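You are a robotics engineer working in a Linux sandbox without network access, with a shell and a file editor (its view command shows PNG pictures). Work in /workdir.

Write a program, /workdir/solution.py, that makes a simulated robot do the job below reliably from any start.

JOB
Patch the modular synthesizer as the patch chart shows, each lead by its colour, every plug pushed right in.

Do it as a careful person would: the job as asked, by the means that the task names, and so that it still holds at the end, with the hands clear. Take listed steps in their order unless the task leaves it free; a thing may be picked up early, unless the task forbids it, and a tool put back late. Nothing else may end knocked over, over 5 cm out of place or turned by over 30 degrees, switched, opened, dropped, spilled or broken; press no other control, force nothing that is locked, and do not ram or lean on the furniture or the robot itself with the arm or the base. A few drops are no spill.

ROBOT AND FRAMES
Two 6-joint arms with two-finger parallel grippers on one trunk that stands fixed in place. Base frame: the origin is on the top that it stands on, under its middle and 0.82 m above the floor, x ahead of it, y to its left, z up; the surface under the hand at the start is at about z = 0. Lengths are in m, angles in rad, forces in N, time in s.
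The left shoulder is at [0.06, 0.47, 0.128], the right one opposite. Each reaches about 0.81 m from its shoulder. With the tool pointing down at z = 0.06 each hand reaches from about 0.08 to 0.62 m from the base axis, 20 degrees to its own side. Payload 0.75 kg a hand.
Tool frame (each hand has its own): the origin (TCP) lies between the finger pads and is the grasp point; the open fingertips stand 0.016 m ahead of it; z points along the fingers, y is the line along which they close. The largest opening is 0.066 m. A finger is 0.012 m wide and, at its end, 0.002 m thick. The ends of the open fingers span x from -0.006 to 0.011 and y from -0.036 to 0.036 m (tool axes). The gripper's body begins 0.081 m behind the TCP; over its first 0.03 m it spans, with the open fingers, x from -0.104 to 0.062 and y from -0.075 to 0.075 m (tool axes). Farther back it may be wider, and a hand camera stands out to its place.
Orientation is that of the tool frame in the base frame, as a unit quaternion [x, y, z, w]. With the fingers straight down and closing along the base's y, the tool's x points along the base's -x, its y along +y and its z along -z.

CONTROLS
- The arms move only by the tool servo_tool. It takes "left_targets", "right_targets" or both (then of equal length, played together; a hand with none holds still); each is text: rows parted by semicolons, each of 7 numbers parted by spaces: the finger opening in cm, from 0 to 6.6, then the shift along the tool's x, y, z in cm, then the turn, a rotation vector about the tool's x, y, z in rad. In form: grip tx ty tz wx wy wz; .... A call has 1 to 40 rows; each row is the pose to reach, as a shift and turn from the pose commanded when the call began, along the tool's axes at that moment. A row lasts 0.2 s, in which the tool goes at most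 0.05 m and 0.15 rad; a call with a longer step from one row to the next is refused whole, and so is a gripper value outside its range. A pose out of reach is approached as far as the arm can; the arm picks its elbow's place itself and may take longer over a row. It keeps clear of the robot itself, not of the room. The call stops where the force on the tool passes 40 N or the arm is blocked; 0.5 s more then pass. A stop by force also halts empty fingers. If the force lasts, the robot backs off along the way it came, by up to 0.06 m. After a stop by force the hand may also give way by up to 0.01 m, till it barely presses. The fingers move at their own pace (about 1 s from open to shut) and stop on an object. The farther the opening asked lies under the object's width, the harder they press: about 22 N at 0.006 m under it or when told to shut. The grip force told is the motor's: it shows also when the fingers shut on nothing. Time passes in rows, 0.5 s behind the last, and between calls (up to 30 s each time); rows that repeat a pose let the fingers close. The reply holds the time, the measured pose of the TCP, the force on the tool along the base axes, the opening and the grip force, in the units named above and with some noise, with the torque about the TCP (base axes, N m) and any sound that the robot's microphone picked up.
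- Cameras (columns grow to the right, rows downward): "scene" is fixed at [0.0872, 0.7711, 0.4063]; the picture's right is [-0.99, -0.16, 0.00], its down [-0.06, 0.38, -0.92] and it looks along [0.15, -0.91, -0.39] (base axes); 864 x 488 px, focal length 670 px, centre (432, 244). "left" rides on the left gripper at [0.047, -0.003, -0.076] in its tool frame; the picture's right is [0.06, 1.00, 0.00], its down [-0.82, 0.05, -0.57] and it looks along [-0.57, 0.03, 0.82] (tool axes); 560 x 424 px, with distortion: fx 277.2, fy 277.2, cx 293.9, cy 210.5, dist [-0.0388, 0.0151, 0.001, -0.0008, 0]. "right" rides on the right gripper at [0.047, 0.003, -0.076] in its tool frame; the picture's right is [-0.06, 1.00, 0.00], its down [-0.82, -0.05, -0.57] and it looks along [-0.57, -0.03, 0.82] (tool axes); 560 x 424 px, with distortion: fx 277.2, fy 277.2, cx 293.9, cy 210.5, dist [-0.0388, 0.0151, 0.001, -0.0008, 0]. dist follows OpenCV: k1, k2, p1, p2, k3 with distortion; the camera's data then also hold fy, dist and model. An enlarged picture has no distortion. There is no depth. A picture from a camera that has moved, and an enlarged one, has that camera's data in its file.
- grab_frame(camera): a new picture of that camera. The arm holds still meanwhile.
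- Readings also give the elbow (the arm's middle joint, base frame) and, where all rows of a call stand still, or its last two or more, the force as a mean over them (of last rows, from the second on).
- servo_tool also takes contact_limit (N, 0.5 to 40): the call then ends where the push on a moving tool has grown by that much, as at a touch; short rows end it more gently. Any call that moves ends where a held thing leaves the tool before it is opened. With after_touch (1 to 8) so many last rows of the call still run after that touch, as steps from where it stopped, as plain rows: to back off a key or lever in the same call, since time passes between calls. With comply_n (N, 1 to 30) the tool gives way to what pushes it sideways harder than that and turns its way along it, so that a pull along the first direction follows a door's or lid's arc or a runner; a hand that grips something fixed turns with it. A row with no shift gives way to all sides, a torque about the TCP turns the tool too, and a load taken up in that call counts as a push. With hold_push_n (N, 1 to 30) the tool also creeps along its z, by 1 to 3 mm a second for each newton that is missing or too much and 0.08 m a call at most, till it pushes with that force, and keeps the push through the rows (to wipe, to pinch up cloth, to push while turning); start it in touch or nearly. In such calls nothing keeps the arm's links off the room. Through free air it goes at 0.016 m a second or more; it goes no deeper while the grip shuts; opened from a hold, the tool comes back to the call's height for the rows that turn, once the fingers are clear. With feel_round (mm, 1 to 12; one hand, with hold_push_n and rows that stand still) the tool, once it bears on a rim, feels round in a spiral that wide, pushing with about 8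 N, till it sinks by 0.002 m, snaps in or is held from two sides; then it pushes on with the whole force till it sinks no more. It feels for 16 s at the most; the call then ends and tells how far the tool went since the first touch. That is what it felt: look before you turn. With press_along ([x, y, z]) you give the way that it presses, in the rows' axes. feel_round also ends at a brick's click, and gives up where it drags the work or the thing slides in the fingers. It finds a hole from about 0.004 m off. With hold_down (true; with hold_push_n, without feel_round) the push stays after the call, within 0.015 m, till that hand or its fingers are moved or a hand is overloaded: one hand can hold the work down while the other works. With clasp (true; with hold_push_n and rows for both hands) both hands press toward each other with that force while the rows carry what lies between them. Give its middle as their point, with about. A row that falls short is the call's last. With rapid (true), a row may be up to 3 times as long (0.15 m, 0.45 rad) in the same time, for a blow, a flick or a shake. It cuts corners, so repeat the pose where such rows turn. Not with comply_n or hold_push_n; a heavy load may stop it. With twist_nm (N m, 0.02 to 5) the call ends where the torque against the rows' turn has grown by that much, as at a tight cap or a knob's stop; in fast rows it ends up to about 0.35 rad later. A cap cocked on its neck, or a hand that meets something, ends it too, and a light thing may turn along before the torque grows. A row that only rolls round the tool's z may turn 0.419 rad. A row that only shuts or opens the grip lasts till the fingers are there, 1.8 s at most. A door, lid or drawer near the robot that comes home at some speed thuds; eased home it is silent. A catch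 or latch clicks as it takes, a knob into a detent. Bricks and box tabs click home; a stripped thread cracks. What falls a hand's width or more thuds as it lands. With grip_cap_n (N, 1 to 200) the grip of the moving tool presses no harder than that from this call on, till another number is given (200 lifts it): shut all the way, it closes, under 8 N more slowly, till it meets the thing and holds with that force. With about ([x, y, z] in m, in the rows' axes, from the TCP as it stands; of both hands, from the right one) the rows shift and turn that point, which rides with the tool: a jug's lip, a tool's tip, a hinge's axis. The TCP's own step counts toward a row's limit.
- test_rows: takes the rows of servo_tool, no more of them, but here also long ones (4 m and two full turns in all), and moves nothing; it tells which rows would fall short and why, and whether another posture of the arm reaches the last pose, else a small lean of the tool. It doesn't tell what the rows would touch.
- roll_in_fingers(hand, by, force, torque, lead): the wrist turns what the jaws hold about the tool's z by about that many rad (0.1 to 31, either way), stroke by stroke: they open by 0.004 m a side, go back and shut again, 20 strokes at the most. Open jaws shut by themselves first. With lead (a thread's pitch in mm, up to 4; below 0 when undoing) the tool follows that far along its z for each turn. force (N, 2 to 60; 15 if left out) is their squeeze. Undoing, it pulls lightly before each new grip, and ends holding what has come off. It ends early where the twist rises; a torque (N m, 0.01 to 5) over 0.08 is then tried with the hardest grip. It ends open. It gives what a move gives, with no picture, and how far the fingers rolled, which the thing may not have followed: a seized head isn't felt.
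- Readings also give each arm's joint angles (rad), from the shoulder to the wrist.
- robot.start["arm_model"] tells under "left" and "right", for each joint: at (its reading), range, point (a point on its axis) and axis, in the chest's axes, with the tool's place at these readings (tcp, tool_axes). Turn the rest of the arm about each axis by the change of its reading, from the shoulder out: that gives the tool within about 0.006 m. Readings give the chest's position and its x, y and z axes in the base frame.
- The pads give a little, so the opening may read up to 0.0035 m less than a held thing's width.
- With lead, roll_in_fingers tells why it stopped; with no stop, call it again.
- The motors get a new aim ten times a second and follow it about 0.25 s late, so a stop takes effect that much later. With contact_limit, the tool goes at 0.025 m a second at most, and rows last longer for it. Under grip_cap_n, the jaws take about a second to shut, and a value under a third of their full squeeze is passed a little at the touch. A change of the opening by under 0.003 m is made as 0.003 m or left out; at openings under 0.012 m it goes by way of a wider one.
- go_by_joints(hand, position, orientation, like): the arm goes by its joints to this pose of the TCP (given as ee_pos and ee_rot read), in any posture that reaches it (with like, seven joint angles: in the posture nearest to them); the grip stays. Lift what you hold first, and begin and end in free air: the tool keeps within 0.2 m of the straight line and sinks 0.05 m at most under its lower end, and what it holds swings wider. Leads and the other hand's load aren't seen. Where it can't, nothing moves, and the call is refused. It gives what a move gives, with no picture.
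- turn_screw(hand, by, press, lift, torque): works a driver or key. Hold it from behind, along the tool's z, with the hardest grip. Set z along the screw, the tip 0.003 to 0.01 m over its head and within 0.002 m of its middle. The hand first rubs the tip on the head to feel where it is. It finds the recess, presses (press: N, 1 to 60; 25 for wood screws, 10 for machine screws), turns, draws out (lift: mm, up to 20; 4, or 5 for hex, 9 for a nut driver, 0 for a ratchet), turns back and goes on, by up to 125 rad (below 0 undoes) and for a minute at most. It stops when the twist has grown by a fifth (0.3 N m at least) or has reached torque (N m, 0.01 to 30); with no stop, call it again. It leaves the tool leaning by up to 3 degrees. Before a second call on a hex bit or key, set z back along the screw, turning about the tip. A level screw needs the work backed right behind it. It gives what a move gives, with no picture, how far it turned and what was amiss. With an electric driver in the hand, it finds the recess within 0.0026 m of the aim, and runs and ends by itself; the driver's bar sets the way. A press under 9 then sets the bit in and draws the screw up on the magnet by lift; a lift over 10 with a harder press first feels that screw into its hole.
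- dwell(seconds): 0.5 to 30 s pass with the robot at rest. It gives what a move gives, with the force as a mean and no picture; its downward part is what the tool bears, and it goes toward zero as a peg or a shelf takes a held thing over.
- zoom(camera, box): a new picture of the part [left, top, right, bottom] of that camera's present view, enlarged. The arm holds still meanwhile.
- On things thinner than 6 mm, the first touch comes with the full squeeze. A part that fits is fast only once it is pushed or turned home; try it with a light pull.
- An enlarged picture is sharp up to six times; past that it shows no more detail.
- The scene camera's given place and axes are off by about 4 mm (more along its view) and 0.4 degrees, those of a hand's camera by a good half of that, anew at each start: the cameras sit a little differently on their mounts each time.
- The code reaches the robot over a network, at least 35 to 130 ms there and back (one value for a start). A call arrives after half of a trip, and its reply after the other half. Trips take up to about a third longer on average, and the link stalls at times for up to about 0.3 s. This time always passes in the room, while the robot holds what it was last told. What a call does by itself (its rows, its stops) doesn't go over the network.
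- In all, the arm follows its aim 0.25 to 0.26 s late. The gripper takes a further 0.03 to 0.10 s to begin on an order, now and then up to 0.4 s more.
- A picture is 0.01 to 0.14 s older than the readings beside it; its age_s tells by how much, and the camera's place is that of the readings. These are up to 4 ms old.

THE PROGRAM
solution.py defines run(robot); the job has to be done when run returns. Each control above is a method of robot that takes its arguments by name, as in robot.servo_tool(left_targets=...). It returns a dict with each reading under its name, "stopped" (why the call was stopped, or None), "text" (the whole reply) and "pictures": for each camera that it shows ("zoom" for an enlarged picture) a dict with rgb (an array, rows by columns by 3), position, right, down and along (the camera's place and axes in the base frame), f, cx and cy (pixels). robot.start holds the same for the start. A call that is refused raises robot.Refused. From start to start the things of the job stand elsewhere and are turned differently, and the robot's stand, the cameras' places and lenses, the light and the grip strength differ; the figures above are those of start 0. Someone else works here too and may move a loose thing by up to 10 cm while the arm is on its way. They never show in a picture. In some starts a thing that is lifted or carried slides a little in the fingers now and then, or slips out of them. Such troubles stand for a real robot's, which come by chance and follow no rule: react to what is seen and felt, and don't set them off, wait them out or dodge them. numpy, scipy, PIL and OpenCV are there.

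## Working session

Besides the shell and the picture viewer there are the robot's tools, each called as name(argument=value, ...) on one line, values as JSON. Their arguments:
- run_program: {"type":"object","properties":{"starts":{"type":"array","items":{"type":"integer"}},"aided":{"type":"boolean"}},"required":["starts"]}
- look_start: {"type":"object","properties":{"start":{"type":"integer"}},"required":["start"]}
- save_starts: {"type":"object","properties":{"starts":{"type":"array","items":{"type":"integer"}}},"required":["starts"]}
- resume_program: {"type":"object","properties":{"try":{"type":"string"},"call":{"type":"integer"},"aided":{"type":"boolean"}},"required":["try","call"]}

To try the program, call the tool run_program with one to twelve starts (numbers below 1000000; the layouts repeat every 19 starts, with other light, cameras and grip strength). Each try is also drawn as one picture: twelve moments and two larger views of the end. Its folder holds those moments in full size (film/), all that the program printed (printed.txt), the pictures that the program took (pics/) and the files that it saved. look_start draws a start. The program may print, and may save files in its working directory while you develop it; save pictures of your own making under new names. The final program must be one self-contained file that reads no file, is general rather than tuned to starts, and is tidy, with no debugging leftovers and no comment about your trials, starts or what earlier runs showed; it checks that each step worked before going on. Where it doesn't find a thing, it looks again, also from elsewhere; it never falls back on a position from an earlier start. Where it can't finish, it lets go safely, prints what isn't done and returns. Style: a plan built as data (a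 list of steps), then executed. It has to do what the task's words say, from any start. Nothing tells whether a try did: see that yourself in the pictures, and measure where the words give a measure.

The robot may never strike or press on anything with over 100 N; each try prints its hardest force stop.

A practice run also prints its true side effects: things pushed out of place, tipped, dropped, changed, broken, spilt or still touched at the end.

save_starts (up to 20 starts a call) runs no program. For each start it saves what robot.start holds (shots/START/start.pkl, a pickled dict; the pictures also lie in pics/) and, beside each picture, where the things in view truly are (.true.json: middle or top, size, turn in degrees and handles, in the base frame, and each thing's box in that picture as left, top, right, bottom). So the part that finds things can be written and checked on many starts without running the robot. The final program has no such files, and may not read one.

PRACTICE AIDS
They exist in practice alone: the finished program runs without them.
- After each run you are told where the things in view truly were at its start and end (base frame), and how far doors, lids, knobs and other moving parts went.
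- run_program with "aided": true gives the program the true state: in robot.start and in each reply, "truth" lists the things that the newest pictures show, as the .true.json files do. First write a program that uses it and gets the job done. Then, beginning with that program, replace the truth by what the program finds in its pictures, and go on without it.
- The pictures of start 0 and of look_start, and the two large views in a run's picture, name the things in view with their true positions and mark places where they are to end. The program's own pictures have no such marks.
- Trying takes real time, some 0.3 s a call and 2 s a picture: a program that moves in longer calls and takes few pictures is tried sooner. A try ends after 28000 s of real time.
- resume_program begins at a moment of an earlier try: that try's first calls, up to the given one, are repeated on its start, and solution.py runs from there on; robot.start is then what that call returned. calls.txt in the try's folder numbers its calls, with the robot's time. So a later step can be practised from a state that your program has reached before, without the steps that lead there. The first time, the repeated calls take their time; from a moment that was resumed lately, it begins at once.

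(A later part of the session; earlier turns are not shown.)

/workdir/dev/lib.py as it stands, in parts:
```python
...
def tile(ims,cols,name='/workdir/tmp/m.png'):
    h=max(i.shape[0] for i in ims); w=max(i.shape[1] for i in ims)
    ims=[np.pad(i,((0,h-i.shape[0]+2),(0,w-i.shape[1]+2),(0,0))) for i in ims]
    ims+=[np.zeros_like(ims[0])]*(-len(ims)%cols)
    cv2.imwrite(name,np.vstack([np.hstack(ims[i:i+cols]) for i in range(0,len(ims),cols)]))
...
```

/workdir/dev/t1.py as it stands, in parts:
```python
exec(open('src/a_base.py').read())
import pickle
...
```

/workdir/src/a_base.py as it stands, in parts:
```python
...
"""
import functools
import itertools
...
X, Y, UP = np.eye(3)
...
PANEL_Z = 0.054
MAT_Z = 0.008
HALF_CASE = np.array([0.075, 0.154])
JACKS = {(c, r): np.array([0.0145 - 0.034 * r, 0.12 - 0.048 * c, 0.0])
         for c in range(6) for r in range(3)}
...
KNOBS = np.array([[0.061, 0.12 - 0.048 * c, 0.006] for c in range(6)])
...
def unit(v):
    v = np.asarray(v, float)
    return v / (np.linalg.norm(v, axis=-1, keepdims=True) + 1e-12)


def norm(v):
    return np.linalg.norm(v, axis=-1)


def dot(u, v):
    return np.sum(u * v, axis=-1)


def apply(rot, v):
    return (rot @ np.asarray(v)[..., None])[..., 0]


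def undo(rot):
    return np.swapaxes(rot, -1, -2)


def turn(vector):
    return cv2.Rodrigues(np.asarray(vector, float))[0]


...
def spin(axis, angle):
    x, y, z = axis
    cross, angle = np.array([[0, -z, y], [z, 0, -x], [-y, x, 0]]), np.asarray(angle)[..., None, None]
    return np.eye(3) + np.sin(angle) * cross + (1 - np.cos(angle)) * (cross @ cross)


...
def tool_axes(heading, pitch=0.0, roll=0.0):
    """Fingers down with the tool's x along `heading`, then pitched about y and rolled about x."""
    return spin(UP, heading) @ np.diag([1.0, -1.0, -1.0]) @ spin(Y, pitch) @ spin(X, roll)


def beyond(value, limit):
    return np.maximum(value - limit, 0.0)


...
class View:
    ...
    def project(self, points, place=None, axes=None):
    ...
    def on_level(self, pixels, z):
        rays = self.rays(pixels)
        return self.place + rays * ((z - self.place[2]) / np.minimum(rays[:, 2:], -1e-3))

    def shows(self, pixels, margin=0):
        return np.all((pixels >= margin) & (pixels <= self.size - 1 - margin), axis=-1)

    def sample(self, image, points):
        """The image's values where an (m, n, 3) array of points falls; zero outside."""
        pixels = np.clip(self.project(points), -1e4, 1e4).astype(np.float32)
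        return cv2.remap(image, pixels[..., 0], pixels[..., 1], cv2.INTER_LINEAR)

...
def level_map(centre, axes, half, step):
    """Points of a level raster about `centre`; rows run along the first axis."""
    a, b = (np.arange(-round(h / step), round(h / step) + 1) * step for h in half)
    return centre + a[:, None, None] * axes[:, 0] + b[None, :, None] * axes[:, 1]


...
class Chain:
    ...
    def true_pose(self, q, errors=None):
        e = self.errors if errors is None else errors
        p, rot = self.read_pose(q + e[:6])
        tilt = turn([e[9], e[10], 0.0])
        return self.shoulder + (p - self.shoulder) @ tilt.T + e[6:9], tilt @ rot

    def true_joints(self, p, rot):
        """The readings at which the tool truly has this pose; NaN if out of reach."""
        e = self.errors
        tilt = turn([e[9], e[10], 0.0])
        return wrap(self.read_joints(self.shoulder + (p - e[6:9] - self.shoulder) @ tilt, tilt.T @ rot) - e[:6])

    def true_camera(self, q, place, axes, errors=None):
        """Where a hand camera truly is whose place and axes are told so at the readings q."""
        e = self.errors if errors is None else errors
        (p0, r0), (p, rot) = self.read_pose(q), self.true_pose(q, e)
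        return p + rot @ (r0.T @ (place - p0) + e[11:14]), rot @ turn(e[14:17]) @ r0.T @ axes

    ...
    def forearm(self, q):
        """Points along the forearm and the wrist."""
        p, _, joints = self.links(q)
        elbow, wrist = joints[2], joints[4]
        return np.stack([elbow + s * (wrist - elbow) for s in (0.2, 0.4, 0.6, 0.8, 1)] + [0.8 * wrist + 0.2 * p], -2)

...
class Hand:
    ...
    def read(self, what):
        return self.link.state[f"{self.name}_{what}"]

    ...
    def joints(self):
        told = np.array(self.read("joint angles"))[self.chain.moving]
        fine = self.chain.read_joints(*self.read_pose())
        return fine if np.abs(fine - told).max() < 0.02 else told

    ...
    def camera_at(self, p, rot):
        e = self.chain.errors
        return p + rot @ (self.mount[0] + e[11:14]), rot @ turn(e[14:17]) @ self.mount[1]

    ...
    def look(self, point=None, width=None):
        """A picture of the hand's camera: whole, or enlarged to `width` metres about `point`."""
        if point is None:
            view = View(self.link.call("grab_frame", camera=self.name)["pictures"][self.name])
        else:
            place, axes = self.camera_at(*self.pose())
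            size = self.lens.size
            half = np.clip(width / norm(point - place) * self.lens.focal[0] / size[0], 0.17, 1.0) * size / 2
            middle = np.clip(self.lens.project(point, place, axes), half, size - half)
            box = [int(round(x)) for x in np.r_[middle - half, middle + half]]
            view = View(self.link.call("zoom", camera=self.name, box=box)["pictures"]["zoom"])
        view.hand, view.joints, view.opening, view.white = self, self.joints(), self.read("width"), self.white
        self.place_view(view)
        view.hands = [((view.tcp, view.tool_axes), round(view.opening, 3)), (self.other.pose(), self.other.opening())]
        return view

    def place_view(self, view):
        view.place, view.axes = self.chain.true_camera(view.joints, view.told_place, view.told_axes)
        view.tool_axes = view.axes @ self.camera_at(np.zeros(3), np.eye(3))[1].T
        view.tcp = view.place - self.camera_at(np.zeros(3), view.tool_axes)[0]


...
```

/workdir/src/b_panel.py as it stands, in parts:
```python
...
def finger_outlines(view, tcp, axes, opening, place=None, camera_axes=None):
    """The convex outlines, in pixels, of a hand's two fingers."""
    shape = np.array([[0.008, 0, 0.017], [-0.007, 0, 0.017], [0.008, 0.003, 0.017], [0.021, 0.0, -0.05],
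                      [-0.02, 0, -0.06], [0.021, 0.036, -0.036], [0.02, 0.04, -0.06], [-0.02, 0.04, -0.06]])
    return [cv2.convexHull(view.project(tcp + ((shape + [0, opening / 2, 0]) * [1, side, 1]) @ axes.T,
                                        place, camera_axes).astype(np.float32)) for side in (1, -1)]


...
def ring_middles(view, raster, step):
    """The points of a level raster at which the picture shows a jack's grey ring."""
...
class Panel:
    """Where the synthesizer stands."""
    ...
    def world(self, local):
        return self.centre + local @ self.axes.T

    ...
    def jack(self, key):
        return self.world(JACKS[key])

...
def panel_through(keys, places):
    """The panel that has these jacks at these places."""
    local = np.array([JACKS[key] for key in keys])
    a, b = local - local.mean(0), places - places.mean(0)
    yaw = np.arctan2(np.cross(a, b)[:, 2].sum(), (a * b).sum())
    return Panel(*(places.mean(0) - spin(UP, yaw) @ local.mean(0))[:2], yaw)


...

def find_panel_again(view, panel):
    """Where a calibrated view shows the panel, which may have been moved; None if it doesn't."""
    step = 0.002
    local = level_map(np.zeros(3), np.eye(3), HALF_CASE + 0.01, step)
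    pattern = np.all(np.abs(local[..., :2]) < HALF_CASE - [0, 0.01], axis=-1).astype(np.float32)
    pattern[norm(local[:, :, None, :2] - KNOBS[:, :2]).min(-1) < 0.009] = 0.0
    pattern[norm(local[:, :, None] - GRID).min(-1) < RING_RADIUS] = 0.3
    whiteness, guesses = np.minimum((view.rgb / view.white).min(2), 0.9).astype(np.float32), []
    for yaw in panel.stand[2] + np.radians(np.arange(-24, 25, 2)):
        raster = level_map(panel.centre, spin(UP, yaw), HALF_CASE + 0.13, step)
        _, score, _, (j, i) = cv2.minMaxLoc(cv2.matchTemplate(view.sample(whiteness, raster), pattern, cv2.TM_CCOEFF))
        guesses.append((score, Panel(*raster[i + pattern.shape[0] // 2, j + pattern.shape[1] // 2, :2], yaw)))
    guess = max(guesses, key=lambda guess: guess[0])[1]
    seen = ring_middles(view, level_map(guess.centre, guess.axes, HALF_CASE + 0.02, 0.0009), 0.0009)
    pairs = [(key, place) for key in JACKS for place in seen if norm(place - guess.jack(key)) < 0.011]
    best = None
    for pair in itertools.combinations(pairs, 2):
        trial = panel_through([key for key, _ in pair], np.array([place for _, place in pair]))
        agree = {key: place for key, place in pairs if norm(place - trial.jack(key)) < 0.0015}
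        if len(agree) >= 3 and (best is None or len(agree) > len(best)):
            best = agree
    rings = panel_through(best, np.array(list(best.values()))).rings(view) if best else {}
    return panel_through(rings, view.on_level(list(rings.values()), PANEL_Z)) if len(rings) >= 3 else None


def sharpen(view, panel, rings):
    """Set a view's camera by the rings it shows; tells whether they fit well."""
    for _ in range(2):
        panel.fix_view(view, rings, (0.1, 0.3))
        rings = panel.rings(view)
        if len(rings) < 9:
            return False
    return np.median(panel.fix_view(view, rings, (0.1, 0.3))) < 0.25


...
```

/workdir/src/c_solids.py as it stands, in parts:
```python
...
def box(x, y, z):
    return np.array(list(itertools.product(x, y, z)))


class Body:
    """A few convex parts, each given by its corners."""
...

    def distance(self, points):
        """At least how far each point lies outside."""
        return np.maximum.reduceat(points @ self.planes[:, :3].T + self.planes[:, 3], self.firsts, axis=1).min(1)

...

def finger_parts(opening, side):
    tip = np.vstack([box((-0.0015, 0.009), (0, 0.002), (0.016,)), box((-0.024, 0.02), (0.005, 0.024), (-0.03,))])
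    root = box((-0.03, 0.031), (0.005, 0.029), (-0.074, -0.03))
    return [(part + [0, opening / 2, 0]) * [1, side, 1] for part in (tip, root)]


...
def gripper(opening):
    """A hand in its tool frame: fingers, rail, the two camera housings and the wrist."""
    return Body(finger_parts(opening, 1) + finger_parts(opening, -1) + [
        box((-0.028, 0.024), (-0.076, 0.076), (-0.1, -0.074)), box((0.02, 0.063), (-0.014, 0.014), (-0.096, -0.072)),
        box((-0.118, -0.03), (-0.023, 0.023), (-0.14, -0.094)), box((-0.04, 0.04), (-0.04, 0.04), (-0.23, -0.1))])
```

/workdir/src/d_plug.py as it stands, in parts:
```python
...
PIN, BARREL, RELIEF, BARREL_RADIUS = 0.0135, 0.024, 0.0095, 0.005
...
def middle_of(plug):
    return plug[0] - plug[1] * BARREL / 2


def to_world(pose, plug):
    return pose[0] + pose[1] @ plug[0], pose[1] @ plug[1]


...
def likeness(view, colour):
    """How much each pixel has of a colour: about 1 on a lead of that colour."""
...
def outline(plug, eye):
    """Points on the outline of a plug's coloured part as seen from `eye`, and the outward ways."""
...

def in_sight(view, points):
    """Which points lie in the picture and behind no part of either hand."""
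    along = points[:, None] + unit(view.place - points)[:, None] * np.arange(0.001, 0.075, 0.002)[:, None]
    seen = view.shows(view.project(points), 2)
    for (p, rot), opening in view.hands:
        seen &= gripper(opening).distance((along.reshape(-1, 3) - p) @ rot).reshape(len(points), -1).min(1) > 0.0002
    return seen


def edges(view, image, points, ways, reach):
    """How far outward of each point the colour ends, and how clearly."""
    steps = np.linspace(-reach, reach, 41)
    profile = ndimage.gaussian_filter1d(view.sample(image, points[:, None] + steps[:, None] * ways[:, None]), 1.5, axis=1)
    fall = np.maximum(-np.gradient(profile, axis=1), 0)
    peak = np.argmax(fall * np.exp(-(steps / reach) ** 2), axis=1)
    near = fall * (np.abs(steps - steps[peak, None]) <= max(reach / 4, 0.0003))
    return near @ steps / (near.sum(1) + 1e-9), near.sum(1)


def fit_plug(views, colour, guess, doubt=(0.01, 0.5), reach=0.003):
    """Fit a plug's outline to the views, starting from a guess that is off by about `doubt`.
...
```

View /workdir/tmp/m.png

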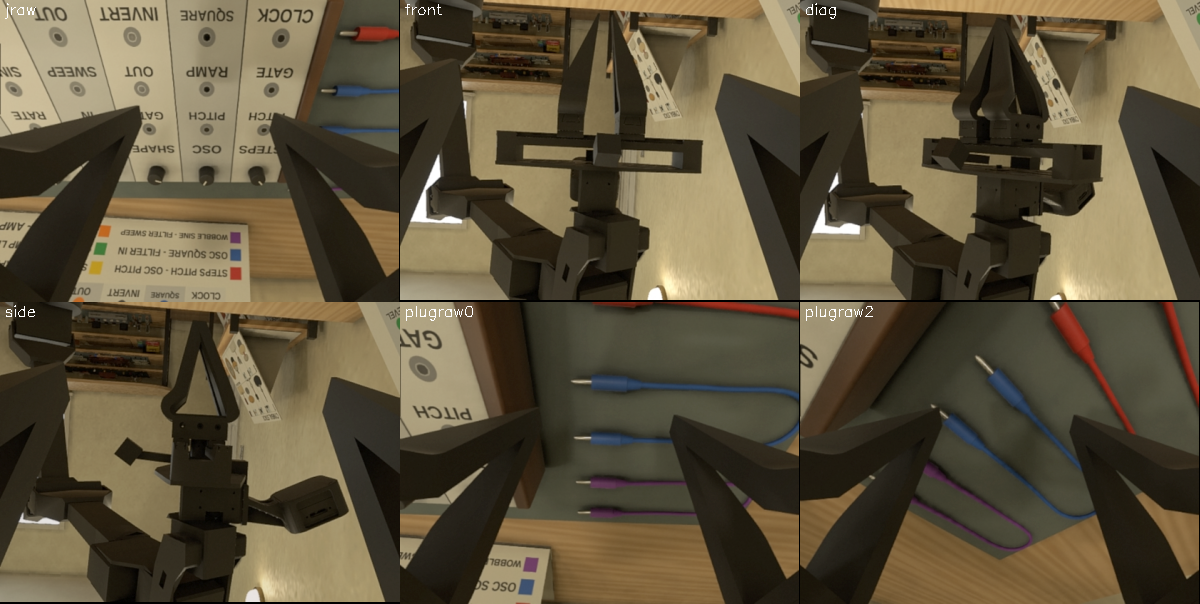

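```bash
cd /workdir; python3 - <<'E'
s=open('src/b_panel.py').read()
a=s.index('def find_panel_again'); b=s.index('def sharpen(view')
s=s[:a]+'''def guess_panel(view, panel):
    """About where a calibrated view shows the white face of the panel, which may have been moved."""
    step = 0.002
    local = level_map(np.zeros(3), np.eye(3), HALF_CASE + 0.01, step)
    pattern = np.where(np.all(np.abs(local[..., :2]) < HALF_CASE - [0, 0.01], axis=-1), 1.0, -2.0)
    shade = (view.rgb / view.white).min(2)
    whiteness = np.clip(5 * (shade - 0.55), -1, 1).astype(np.float32)
    for outline_ in finger_outlines(view, view.tcp, view.tool_axes, view.opening):
        cv2.fillConvexPoly(whiteness, outline_.astype(np.int32), 0.0)
    guesses = []
    for yaw in panel.stand[2] + np.radians(np.arange(-24, 25, 2)):
        raster = level_map(panel.centre, spin(UP, yaw), HALF_CASE + 0.13, step)
        match = cv2.matchTemplate(view.sample(whiteness, raster), pattern.astype(np.float32), cv2.TM_CCORR)
        _, score, _, (j, i) = cv2.minMaxLoc(match)
        guesses.append((score, Panel(*raster[i + pattern.shape[0] // 2, j + pattern.shape[1] // 2, :2], yaw)))
    return max(guesses, key=lambda guess: guess[0])[1]


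def refine_panel(view, guess):
    """The panel by the rings that a calibrated view shows near a guess; None if there are too few."""
    seen = ring_middles(view, level_map(guess.centre, guess.axes, HALF_CASE + 0.02, 0.0009), 0.0009)
    pairs, best = [(key, place) for key in JACKS for place in seen if norm(place - guess.jack(key)) < 0.011], {}
    for pair in itertools.combinations(pairs, 2):
        trial = panel_through([key for key, _ in pair], np.array([place for _, place in pair]))
        best = max(best, {key: place for key, place in pairs if norm(place - trial.jack(key)) < 0.0015}, key=len)
    rings = panel_through(best, np.array(list(best.values()))).rings(view) if len(best) >= 2 else {}
    return panel_through(rings, view.on_level(list(rings.values()), PANEL_Z)) if len(rings) >= 3 else None


'''+s[b:]
open('src/b_panel.py','w').write(s)

s=open('src/c_solids.py').read()
a=s.index('    def distance(self'); b=s.index('def finger_parts')
s=s[:a]+'''    def heights(self, points):
        return points @ self.planes[:, :3].T + self.planes[:, 3]

    def distance(self, points):
        """At least how far each point lies outside."""
        return np.maximum.reduceat(self.heights(points), self.firsts, axis=-1).min(-1)

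    def blocks(self, starts, ends):
        """Whether each line from a start to an end passes through a part."""
        a, b = self.heights(starts), self.heights(ends)
        share = a / np.where(a == b, 1e-12, a - b)
        enter = np.maximum.reduceat(np.where(a > 0, np.where(b > 0, 2.0, share), 0.0), self.firsts, axis=-1)
        leave = np.minimum.reduceat(np.where(b > 0, share, 1.0), self.firsts, axis=-1)
        return np.any(enter < leave, axis=-1)

    def gap(self, pose, other, other_pose=(np.zeros(3), np.eye(3))):
        return np.minimum(other.distance(into(other_pose, out_of(pose, self.points))).min(-1),
                          self.distance(into(pose, out_of(other_pose, other.points))).min(-1))


def out_of(pose, points):
    """Points given in the frame of a pose (or of each of a stack of poses), in the base frame."""
    return pose[0][..., None, :] + points @ undo(pose[1])


def into(pose, points):
    return (points - pose[0][..., None, :]) @ pose[1]


'''+s[b:]
open('src/c_solids.py','w').write(s)

s=open('src/d_plug.py').read()
a=s.index('def in_sight'); b=s.index('def edges')
s=s[:a]+'''def in_sight(view, points):
    """Which points lie in the picture and behind no part of either hand."""
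    back = unit(view.place - points)
    seen = view.shows(view.project(points), 2)
    for pose, opening in view.hands:
        seen &= ~gripper(opening).blocks(into(pose, points + 0.001 * back), into(pose, view.place - 0.025 * back))
    return seen


'''+s[b:]
s=s.replace("return pose[0] + pose[1] @ plug[0], pose[1] @ plug[1]","return pose[0] + apply(pose[1], plug[0]), apply(pose[1], plug[1])")
s+='''

# Places on and beside a plug, as (behind the shoulder, aside), and what their colour counts for it.
PATTERN = np.array([(0.001 * back, 0.001 * side, weight) for backs, sides, weight in (
    ((2, 7, 12, 17, 22), (-3.3, 3.3), 0.07), ((12, 27, 31, 36), (0,), 0.075),
    ((2, 7, 12, 17, 22), (-7.5, 7.5), -0.06), ((29, 34), (-5.8, 5.8), -0.06), ((-5, -9), (-2.5, 0, 2.5), -0.07))
    for back in backs for side in sides])


def plug_scores(views, images, middles, axes):
    """How well the two best views show plugs at these poses: up to 1."""
    scores = []
    for view, image in zip(views, images):
        sides = unit(np.cross(axes, middles - view.place))
        points = (middles[:, None] + (BARREL / 2 - PATTERN[:, :1]) * axes[:, None] + PATTERN[:, 1:2] * sides[:, None])
        scores.append(view.sample(image, points) @ PATTERN[:, 2])
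    second, first = np.sort(scores, 0)[-2:]
    return 0.7 * second + 0.3 * first


def search_plugs(views, colour, near, within):
    """The poses at which two or more views show a plug of this colour near a point, best first."""
    rng, images, found = np.random.default_rng(0), [likeness(view, colour) for view in views], []
    ways = unit(rng.normal(size=(150, 3)) * [1, 1, 0.7])
    for view, image in zip(views, images):
        radius = BARREL_RADIUS * view.focal[0] / norm(near - view.place)
        thick = cv2.GaussianBlur(image, (0, 0), 0.9 * radius)
        peaks = np.argwhere((thick == ndimage.maximum_filter(thick, int(3 * radius) + 1)) & (thick > 0.36))
        for v, u in sorted(peaks, key=lambda peak: -thick[tuple(peak)])[:6]:
            line = view.place + np.arange(0.06, 0.6, 0.003)[:, None] * view.rays([[u, v]])
            line = line[(line[:, 2] > 0.002) & (norm(line - near) < within)]
            if len(line):
                line = line[np.sort([w.sample(i, line[None])[0] for w, i in zip(views, images)], 0)[-2] > 0.3][:200]
            if len(line) == 0:
                continue
            middles, axes = np.repeat(line, len(ways), 0), np.tile(ways, (len(line), 1))
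            for size in (1.0, 0.6, 0.35, 0.2, 0.0):
                scores = plug_scores(views, images, middles, axes)
                best = np.repeat(np.argsort(-scores)[:20], 40)
                middles = middles[best] + size * rng.normal(0, 0.003, (len(best), 3))
                axes = unit(axes[best] + size * rng.normal(0, 0.25, (len(best), 3)))
            found.append((scores.max(), (middles[0] + axes[0] * BARREL / 2, axes[0])))
    plugs = []
    for score, plug in sorted(found, key=lambda item: -item[0]):
        if score > 0.45 and all(norm(middle_of(plug) - middle_of(other)) > 0.011 for other in plugs):
            plugs.append(plug)
    return plugs


def measure_plug(views, colour, guess):
    """The exact pose of a plug that is about at `guess`; None if the views don't show one there."""
    def refined(start):
        return fit_plug(views, colour, fit_plug(views, colour, start, (0.004, 0.15), 0.004)[0], (0.004, 0.15))

    plug, found = refined(guess)
    if np.sort(found)[-2] < 0.6:
        others = [refined(start) for start in search_plugs(views, colour, middle_of(guess), 0.03)[:2]]
        plug, found = max(others + [(plug, found)], key=lambda fit: np.sort(fit[1])[-2:].sum())
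    return plug if np.sort(found)[-2] > 0.3 and found.max() > 0.5 else None
'''
open('src/d_plug.py','w').write(s)

s=open('src/a_base.py').read()
s=s.replace('''        view.hands = [((view.tcp, view.tool_axes), round(view.opening, 3)), (self.other.pose(), self.other.opening())]
        return view

    def place_view(self, view):
        view.place, view.axes = self.chain.true_camera(view.joints, view.told_place, view.told_axes)
        view.tool_axes = view.axes @ self.camera_at(np.zeros(3), np.eye(3))[1].T
        view.tcp = view.place - self.camera_at(np.zeros(3), view.tool_axes)[0]
''','''        view.hands = [((view.tcp, view.tool_axes), self.opening()), (self.other.pose(), self.other.opening())]
        return view

    def imagine(self, q, opening, other):
        """The view from a posture, without a picture; `other` is the other hand's posture and opening."""
        view, pose = copy.copy(self.lens), self.chain.true_pose(q)
        view.place, view.axes = self.camera_at(*pose)
        view.hands = [(pose, opening), (self.other.chain.true_pose(other[0]), other[1])]
        return view
''')
s=s.replace('''        self.place_view(view)
''','''        view.place, view.axes = self.chain.true_camera(view.joints, view.told_place, view.told_axes)
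        view.tool_axes = view.axes @ self.camera_at(np.zeros(3), np.eye(3))[1].T
        view.tcp = view.place - self.camera_at(np.zeros(3), view.tool_axes)[0]
''')
s=s.replace("import functools","import copy\nimport functools")
open('src/a_base.py','w').write(s)
E
cat > src/f_room.py <<'E'


# ---------------------------------------------------------------- holds

# A hold is a plug's pose in the tool frame.  The plug lies across the middle of the pads.
PAD = np.array([0.0033, 0.0, 0.0115])
ON_PIN, ON_FRONT, ON_BARREL, ON_REAR = -0.0085, 0.003, 0.013, 0.018
UPRIGHT = 0.44
AJAR, WIDE = 0.024, 0.066
CORD = 0.3


def hold_at(slant, behind):
    """The plug slanted from the fingers' way towards the camera, gripped so far behind its shoulder."""
    axis = spin(Y, slant) @ UP
    return PAD + axis * np.asarray(behind)[..., None], axis


def slant_and_behind(hold):
    return np.arctan2(hold[1][0], hold[1][2]), (hold[0] - PAD) @ hold[1]


def is_upright(hold):
    """Whether a plug held so can be pushed home."""
    slant, behind = slant_and_behind(hold)
    return 0.2 < slant < 0.75 and 0.0085 < behind < 0.021


def frame_of(axis, aside):
    y = unit(aside - dot(aside, axis)[..., None] * axis)
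    return np.stack([np.cross(y, axis), y, axis], -1)


def grasp_pose(plug, hold, roll):
    """The tool's pose that holds a plug so; at rolls of 0 and pi the fingers close level."""
    rot = frame_of(plug[1], np.cross(UP, plug[1]) + 1e-6 * Y) @ spin(UP, roll) @ undo(frame_of(hold[1], Y))
    return plug[0] - apply(rot, hold[0]), rot


def aim(plug, hold, rot):
    """The pose nearest to the axes `rot` that holds a plug so."""
    rot = turn(np.cross(rot @ hold[1], plug[1])) @ rot
    rot = turn(np.cross(rot @ hold[1], plug[1])) @ rot
    return plug[0] - rot @ hold[0], rot


def backed(pose, way):
    return pose[0] - way * pose[1][..., 2], pose[1]


def tail_of(plug):
    """The point up to which the cord goes on straight."""
    return plug[0] - plug[1] * (BARREL + RELIEF + 0.03)


def along_plug(plug, backs=(0.001, 0.006, 0.012, 0.018, 0.023, 0.03)):
    return plug[0] - np.array(backs)[:, None] * plug[1]


# ---------------------------------------------------------------- planning

def cheapest(costs, extra, tries=150):
    """The index with the least cost plus extra cost, and that sum; the extra cost is slow to reckon."""
    best, least = None, np.inf
    for i in np.argsort(np.nan_to_num(costs, nan=np.inf))[:tries]:
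        if not costs[i] < least:
            break
        total = costs[i] + extra(i)
        if total < least:
            best, least = i, total
    return best, least


def unless(condition):
    return np.where(condition, 0.0, np.inf)


def strain(hand, q):
    """The cost of a posture: near to the arm's limits, twisted, or far from the present one."""
    room = hand.chain.room(q)
    return (unless(room > 0.08) + 3 * beyond(0.35, room) + 0.5 * beyond(np.abs(q[..., 3]), 1.5)
            + 0.06 * np.abs(q - hand.joints()).sum(-1))


def hand_gap(hand, q, opening, other):
    """How far a hand stays from the other one, given as its posture and opening."""
    pose, other_pose = hand.chain.true_pose(q), hand.other.chain.true_pose(other[0])
    arm, other_arm = hand.chain.forearm(q), hand.other.chain.forearm(other[0])
    return np.min([gripper(opening).gap(pose, gripper(other[1]), other_pose),
                   gripper(opening).distance(into(pose, other_arm)).min(-1) - 0.045,
                   gripper(other[1]).distance(into(other_pose, arm)).min(-1) - 0.045,
                   norm(arm[..., None, :] - other_arm).min((-1, -2)) - 0.09], 0)


class Room:
    """What the hands keep clear of: the mat, boxes, balls (place and radius) and, if they can, cords."""
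    TRUNK = np.array([[0, 0, z, 0.07] for z in np.arange(0, 0.6, 0.04)])

    def __init__(self):
        self.rng = np.random.default_rng(0)
        self.boxes, self.balls = Body([box((0.1, 0.6), (-0.3, 0.2), (0, 0.07))]), self.TRUNK
        self.cords = np.zeros((0, 3))

    def furnish(self, panel, chart, jacks):
        """Set up the synthesizer, the chart's corners, and plugs in these jacks."""
        case = panel.world(box(HALF_CASE[0] * np.array([-1, 1]), HALF_CASE[1] * np.array([-1, 1]), (-PANEL_Z, 0)))
        self.boxes = Body([case] + ([] if chart is None else [chart]))
        plugs = [np.r_[panel.jack(jack) + z * UP, 0.0055] for jack in jacks for z in np.arange(0.004, 0.04, 0.007)]
        self.balls = np.vstack([self.TRUNK, np.c_[case, np.zeros(8)], np.c_[panel.world(KNOBS), np.full(6, 0.009)], *plugs])

    def gap(self, hand, q, opening, floor=MAT_Z):
        """How far a hand and the plug in it stay from everything hard."""
        pose, body = hand.chain.true_pose(q), gripper(opening)
        points = out_of(pose, body.points)
        return np.min([points[..., 2].min(-1) - floor, self.boxes.distance(points).min(-1),
                       self.boxes.distance(hand.chain.forearm(q)).min(-1) - 0.045,
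                       (body.distance(into(pose, self.balls[:, :3])) - self.balls[:, 3]).min(-1)], 0)

    def brush(self, hand, q, opening, margin=0.005):
        """How deep a hand gets among the cords."""
        if len(self.cords) == 0:
            return np.zeros(np.shape(q)[:-1])
        return beyond(margin, gripper(opening).distance(into(hand.chain.true_pose(q), self.cords)).min(-1))

    def hidden(self, view, points):
        """The share of some points that a view doesn't show."""
        rays = unit(view.place - points)
        seen = in_sight(view, points) & ~self.boxes.blocks(points + 0.004 * rays, view.place)
        balls = np.vstack([self.balls, np.c_[self.cords, np.full(len(self.cords), 0.003)]])
        offsets = balls[:, None, :3] - points
        ahead = dot(offsets, rays)
        passes = norm(offsets - ahead[..., None] * rays) < balls[:, 3:] + 0.002
        passes &= (ahead > 0.0) & (ahead < norm(view.place - points)) & (norm(offsets[..., :2]) > 0.008)
        return 1 - np.mean(seen & ~passes.any(0))

    def route(self, hand, goal, anchor=None):
        """A clear path of postures to `goal`; None if none is found.

        `anchor` is where the cord of a plug in the hand is fast.
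        """
        chain, start, other = hand.chain, hand.joints(), (hand.other.joints(), hand.other.opening())
        opening, ends = max(hand.opening(), round(hand.grip, 3)), chain.true_pose(np.array([start, goal]))

        def raised(z):
            return list(chain.true_joints(np.maximum(ends[0], [-9, -9, z]), ends[1]))

        def gaps(q):
            return np.minimum(self.gap(hand, q, opening), hand_gap(hand, q, opening, other))

        options = [[]] + [raised(z) for z in (0.13, 0.17, 0.21, 0.25, 0.29, 0.33)]
        middle, rot = chain.true_pose((start + goal) / 2)
        for _ in range(40):
            via = chain.true_joints(middle + self.rng.normal([0, 0.1 * chain.shoulder[1], 0.05], 0.07), rot)
            first, last = raised(self.rng.uniform(0.1, 0.3))
            options.append([first, via, last] if self.rng.random() < 0.6 else [via])
        paths = []
        for vias in options:
            stops = [start] + [via for via in vias if chain.room(via) > 0.02] + [goal]
            paths.append(np.vstack([np.linspace(a, b, int(np.abs((b - a) * [2, 2, 2, 1, 1, 0.9]).max() / 0.12) + 2)[1:]
                                    for a, b in zip(stops, stops[1:]) if np.abs(b - a).max() > 1e-3] or [goal]))
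        at_start, at_goal = gaps(np.array([start, goal]))

        def extra(i):
            pose = chain.true_pose(paths[i])
            needed = np.minimum(0.035 if hand.hold else 0.02, np.minimum(
                at_start + 0.2 * norm(pose[0] - ends[0][0]), at_goal + 0.2 * norm(pose[0] - ends[0][1]))) - 0.003
            taut = 0.0 if anchor is None else beyond(norm(tail_of(to_world(pose, hand.hold)) - anchor).max(), CORD - 0.08)
            if np.any(gaps(paths[i]) < needed):
                return np.inf
            return 8 * self.brush(hand, paths[i], opening, 0.02).sum() + 100 * taut

        best, _ = cheapest(np.array([0.02 * len(path) for path in paths]), extra)
        return None if best is None else paths[best]

    def viewpoint(self, hand, points, distances, along=-UP, unlike=(), apart=0.5, other=None, opening=WIDE):
        """A posture from which a hand sees some points: about `along`, and `apart` from the sights `unlike`."""
        n, rng = 5000, self.rng
        rot = tool_axes(rng.uniform(-np.pi, np.pi, n), rng.uniform(-1.1, 1.1, n), rng.uniform(-0.7, 0.7, n))
        sights = apply(rot, unit(rng.uniform([-0.7, -0.05, 1], [-0.1, 0.05, 1], (n, 3))))
        ranges = rng.uniform(*distances, n)
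        q = hand.chain.true_joints(points.mean(0) - sights * ranges[:, None] - rot @ hand.mount[0], rot)
        costs = strain(hand, q) + 2 * (1 - sights @ along) + 4 * (ranges - distances[0])
        for sight in unlike:
            costs += 5 * beyond(apart, np.arccos(np.minimum(np.abs(sights @ sight), 1)))
        away = hand.other.parked, WIDE

        def extra(i):
            if min(self.gap(hand, q[i], opening), hand_gap(hand, q[i], opening, other or away)) < 0.03:
                return np.inf
            hidden = self.hidden(hand.imagine(q[i], opening, other or away), points)
            return 4 * hidden + 30 * self.brush(hand, q[i], opening, 0.025)

        best, cost = cheapest(costs, extra, 250)
        return (None, np.inf) if best is None else (q[best], cost)

    def plan_setting(self, hand, hold, place, toward):
        """The pose at which a hand has a plug home at `place`, with its cord going off `toward` a point."""
        p, rot = grasp_pose((place, -UP), hold, np.arange(72) * np.pi / 36)
        q, above = hand.chain.true_joints(p, rot), hand.chain.true_joints(p + 0.07 * UP, rot)
        out = hand.chain.true_joints(*backed((p, rot), 0.05))
        costs = (np.max([strain(hand, posture) for posture in (q, above, out)], 0)
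                 + 0.4 * unit(rot[:, :2, 0]) @ unit((toward - place)[:2]) + 0.4)

        def extra(i):
            gap = self.gap(hand, np.array([q[i], out[i], (q[i] + above[i]) / 2]), 0.019).min()
            hidden = self.hidden(hand.imagine(q[i], 0.009, (hand.other.parked, WIDE)), along_plug((place, -UP)))
            return unless(gap > 0.0005) + 150 * beyond(0.006, gap) + 20 * self.brush(hand, q[i], 0.01) + hidden

        best, cost = cheapest(costs, extra)
        return (None, np.inf) if best is None else ((p[best], rot[best]), cost)

    def plan_grasp(self, hand, plug, setting_costs):
        """How a hand best takes a loose plug: the hold, the pose, the hand that will set it, the cost."""
        slants = np.r_[UPRIGHT, 0.62, np.radians(np.r_[-120:-44:15, 45:121:15])]
        slant, behind, roll = box(slants, (ON_PIN, ON_FRONT, ON_BARREL, ON_REAR), np.arange(24) * np.pi / 12).T
        holds = hold_at(slant, behind)
        p, rot = grasp_pose(plug, holds, roll)
        q, before = hand.chain.true_joints(p, rot), hand.chain.true_joints(*backed((p, rot), 0.05))
        upright = (np.abs(slant - 0.5) < 0.2) & (behind == ON_BARREL)
        itself = setting_costs[hand.name] + np.where(upright, 0.0, 1.0)
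        passed = setting_costs[hand.other.name] + np.select([behind == ON_PIN, behind == ON_FRONT], [0.6, 1.2], 2.0)
        costs = (np.maximum(strain(hand, q), strain(hand, before)) + np.minimum(itself, passed)
                 + unless(rot[:, 2, 2] < -0.3) + 1.5 * (1 + rot[:, 2, 2]) + 2 * np.abs(rot[:, 2, 1])
                 + np.where(upright, 0.0, np.abs(np.cos(slant))) + 0.3 * (behind != ON_BARREL))
        floor = min(MAT_Z, middle_of(plug)[2] - BARREL_RADIUS) - 0.003

        def extra(i):
            gap = self.gap(hand, np.array([q[i], (q[i] + before[i]) / 2, before[i]]), AJAR, floor).min()
            return unless(gap > 0.0008) + 300 * beyond(0.003, gap) + 20 * self.brush(hand, q[i], AJAR)

        i, cost = cheapest(costs, extra, 400)
        if i is None:
            return None, None, None, np.inf
        return (holds[0][i], holds[1][i]), (p[i], rot[i]), hand if itself[i] < passed[i] else hand.other, cost

    def meetings(self, giver, holds):
        """The ways in which the other hand can take the plug: hold, pose in the giver's frame, cost."""
        taker, ways, rest = giver.other, [], (np.zeros(3), np.eye(3))
        body, points = gripper(AJAR), along_plug(giver.hold)
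        for hold, cost in holds:
            p, rot = grasp_pose(giver.hold, hold, np.arange(24) * np.pi / 12)
            gaps = np.min([body.gap(backed((p, rot), a), body, backed(rest, b))
                           for a, b in ((0, 0), (0.025, 0), (0, 0.025))], 0)
            for i in np.flatnonzero(gaps > 0.001):
                before = backed((p[i], rot[i]), 0.03)
                views = [copy.copy(hand.lens) for hand in (giver, taker)]
                for view, hand, pose in zip(views, (giver, taker), (rest, before)):
                    view.place, view.axes = hand.camera_at(*pose)
                    view.hands = [(rest, giver.opening()), (before, AJAR)]
                seen = min(np.mean(in_sight(view, outline(giver.hold, view.place)[0])) for view in views)
                alike = abs(np.prod([unit(points.mean(0) - view.place) for view in views], 0).sum())
                ways.append((hold, (p[i], rot[i]), cost + 250 * beyond(0.006, gaps[i]) + 4 * beyond(0.6, seen)
                             + 5 * beyond(alike, 0.75)))
        return ways

    def plan_meeting(self, giver, holds, source, target, anchor):
        """Where the hands meet on the way from `source` to `target`: the giver's posture, the taker's pose and hold."""
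        taker, ways, n, rng = giver.other, self.meetings(giver, holds), 60000, self.rng
        if not ways:
            return None
        way = rng.integers(len(ways), size=n)
        rot = tool_axes(rng.uniform(-np.pi, np.pi, n), rng.uniform(-1.2, 1.2, n), rng.uniform(-0.9, 0.9, n))
        taker_rot = rot @ np.array([pose[1] for _, pose, _ in ways])[way]
        keep = np.maximum(rot[:, 2, 2], taker_rot[:, 2, 2]) < -0.2
        way, rot, taker_rot = way[keep], rot[keep], taker_rot[keep]
        p = rng.uniform([0.17, target[1] - 0.2, 0.11], [0.42, target[1] + 0.2, 0.3], (len(way), 3))
        pose = p + apply(rot, np.array([pose[0] for _, pose, _ in ways])[way]), taker_rot
        q, taking = giver.chain.true_joints(p, rot), taker.chain.true_joints(*pose)
        plug = to_world((p, rot), giver.hold)
        cord_way = unit((source if anchor is None else anchor) - tail_of(plug))
        costs = (np.array([cost for _, _, cost in ways])[way] + strain(giver, q) + strain(taker, taking)
                 + 0.06 * np.abs(q - giver.joints()).sum(1) + 0.7 * (2 + rot[:, 2, 2] + taker_rot[:, 2, 2])
                 + 0.4 * (1 + dot(cord_way, plug[1])) + 3 * (norm(p - source) + norm(p - target)))
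        if is_upright(holds[0][0]):
            costs += 0.6 * (1 - dot(taker_rot[:, :, 0], unit(UP - plug[1] * plug[1][:, 2:])))
        if anchor is not None:
            costs += 60 * beyond(norm(tail_of(plug) - anchor), CORD - 0.13)

        def extra(i):
            after = giver.chain.true_joints(*backed((p[i], rot[i]), 0.05))
            before = taker.chain.true_joints(*backed((pose[0][i], taker_rot[i]), 0.06))
            if min(giver.chain.room(after), taker.chain.room(before)) < 0.05:
                return np.inf
            gap = min(self.gap(giver, q[i], AJAR), self.gap(taker, taking[i], AJAR))
            return (unless(gap > 0.035) + unless(hand_gap(giver, q[i], AJAR, (taking[i], AJAR)) > 0.0)
                    + 40 * (self.brush(giver, q[i], AJAR, 0.03) + self.brush(taker, taking[i], AJAR, 0.03)))

        i, self.cost = cheapest(costs, extra, 300)
        return None if i is None else (q[i], (pose[0][i], taker_rot[i]), ways[way[i]][0])
E
```

```text
(no output)
```

```bash
cd /workdir; cut -c1-190 runs/014_start0/log.txt | tail -28; head -5 runs/014_start0/calls.txt | cut -c1-200
```

```text
w 0.0022
g [0.2795 0.0813 0.1914] [-0.951 -0.111 -0.289] [0.97 1.  ] ['[10.  -3.4 21.1] [25.8 -1.3]', '[14.   0.3 12.7] [-90.   -0.7]']
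w 0.0086
i [0.2797 0.0806 0.1916] [-0.946 -0.12  -0.303] [0.92 0.87] ['[ 8.  -0.7 22. ] [24.3  0.1]', '[16.  -7.  50.5] [-89.9  -0.2]']
j [0.2193 0.0313 0.074 ] [ 0.001  0.048 -0.999] [0.77 0.92] ['[ 8.2 -0.2 21.4] [26.8 -0.2]', '[-15.1  -4.3 119.7] [28.  -0.1]']
hover sh [ 0.5 -0.3 16.6] [ 0.002 -0.001] F [0.6, 1.0, -0.1] t 77.2
in sh [ 0.6  0.  12.3] [ 0.004 -0.006] F [-0.8, 2.9, 9.2] t 81.1
F 0 side [0. 0. 0.] sh [ 0.7 -0.7 12.3] [ 0.003 -0.01 ] F [-0.2, 2.54, 11.32] t 82.3
F 0 side [-0.4  0.4  0. ] sh [-0.3 -0.5  9.5] [-0.003 -0.005] F [-0.15, -0.15, 4.58] t 83.5
F 2 side [-0.3  0.6  0. ] sh [-0.  -0.5  6. ] [-0.004  0.   ] F [1.37, -3.3, 6.65] t 84.7
l2 [0.2192 0.0312 0.06  ] [-0.002  0.028 -1.   ] [0.72 0.89] ['[ 8.8 -0.1 21. ] [28.5 -0.3]', '[ -7.2  -4.7 132.6] [29.2  0.1]']
F 4 side [-0.3  0.9  0. ] sh [-0.1 -0.4  4.1] [-0.005 -0.006] F [1.55, -1.84, 12.01] t 86.4
F 6 side [-0.3  1.1  0. ] sh [-0.1 -0.5  3.6] [-0.003 -0.007] F [1.16, -2.77, 14.13] t 87.6
F 8 side [-0.2  1.4  0. ] sh [-0.  -0.6  3.2] [-0.003 -0.007] F [1.86, -4.24, 15.95] t 88.8
l5 [0.2195 0.0315 0.0533] [ 0.001  0.003 -1.   ] [0.67 0.94] ['[ 8.4 -0.4 21.1] [26.9  0. ]', '[ -3.9  -5.  138.7] [30.6 -0. ]']
F 10 side [-0.2  1.7  0. ] sh [ 0.   0.1 -0.8] [-0.003 -0.001] F [2.91, -6.04, 18.88] t 90.6
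F 12 side [-0.2  1.6  0. ] sh [ 0.   0.1 -0.8] [-0.005  0.   ] F [2.95, -6.86, 19.79] t 91.8
l7 [0.2194 0.0313 0.0535] [ 0.001  0.    -1.   ] [0.64 0.89] ['[ 8.2 -0.2 21.2] [26.9  0. ]', '[ -3.9  -4.9 138.6] [30.8 -0. ]']
F 14 side [-0.3  1.6  0. ] sh [ 0.   0.3 -1. ] [-0.005  0.   ] F [3.06, -6.77, 20.52] t 93.5
F 16 side [-0.3  1.4  0. ] sh [-0.2  1.1 -1.8] [-0.004  0.001] F [4.83, -9.58, 20.77] t 94.8
l9 [0.2192 0.0316 0.0535] [ 0.004 -0.018 -1.   ] [0.7  0.92] ['[ 7.3 -0.1 20.4] [25.8  0.2]', '[ -4.   -4.8 139. ] [31.8 -0.2]']
F 18 side [-0.2  0.7  0. ] sh [-0.2  1.5 -2.1] [-0.004  0.001] F [2.93, -7.4, 20.83] t 96.5
F 20 side [-0.1 -0.1  0. ] sh [-0.2  1.8 -2.4] [-0.007  0.002] F [4.32, -8.51, 20.8] t 97.7
l11 [0.2191 0.0318 0.0535] [ 0.001 -0.032 -0.999] [0.67 0.92] ['[ 6.3 -0.3 20. ] [24.8  0.2]', '[ -4.2  -5.  139.2] [32.6 -0.1]']
relax sh [-0.4  1.9 -2.6] [-0.01   0.002] F [1.3, -0.69, 3.89] t 99.3
m [0.219  0.0316 0.0536] [-0.    -0.032 -0.999] [0.66 0.92] ['[ 6.2 -0.1 19.8] [24.9  0.2]', '[ -4.1  -5.  139.1] [32.6  0. ]']
n [0.2189 0.0314 0.0535] [-0.006 -0.002 -1.   ] [0.93 0.97] ['[ 6.  -0.1 20. ] [26.6 -0.1]', '[ -3.8  -4.8 139.1] [30.9  0.3]']
o [0.219  0.0315 0.0535] [-0.005 -0.014 -1.   ] [0.97 0.97] ['[ 5.7  1.1 59. ] [25.9 -0. ]', '[ -3.9  -4.9 139.1] [31.6  0.3]']
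1 1.8 s servo_tool
2 5.6 s servo_tool
3 7.3 s servo_tool
4 8.3 s servo_tool
5 9.7 s servo_tool
```

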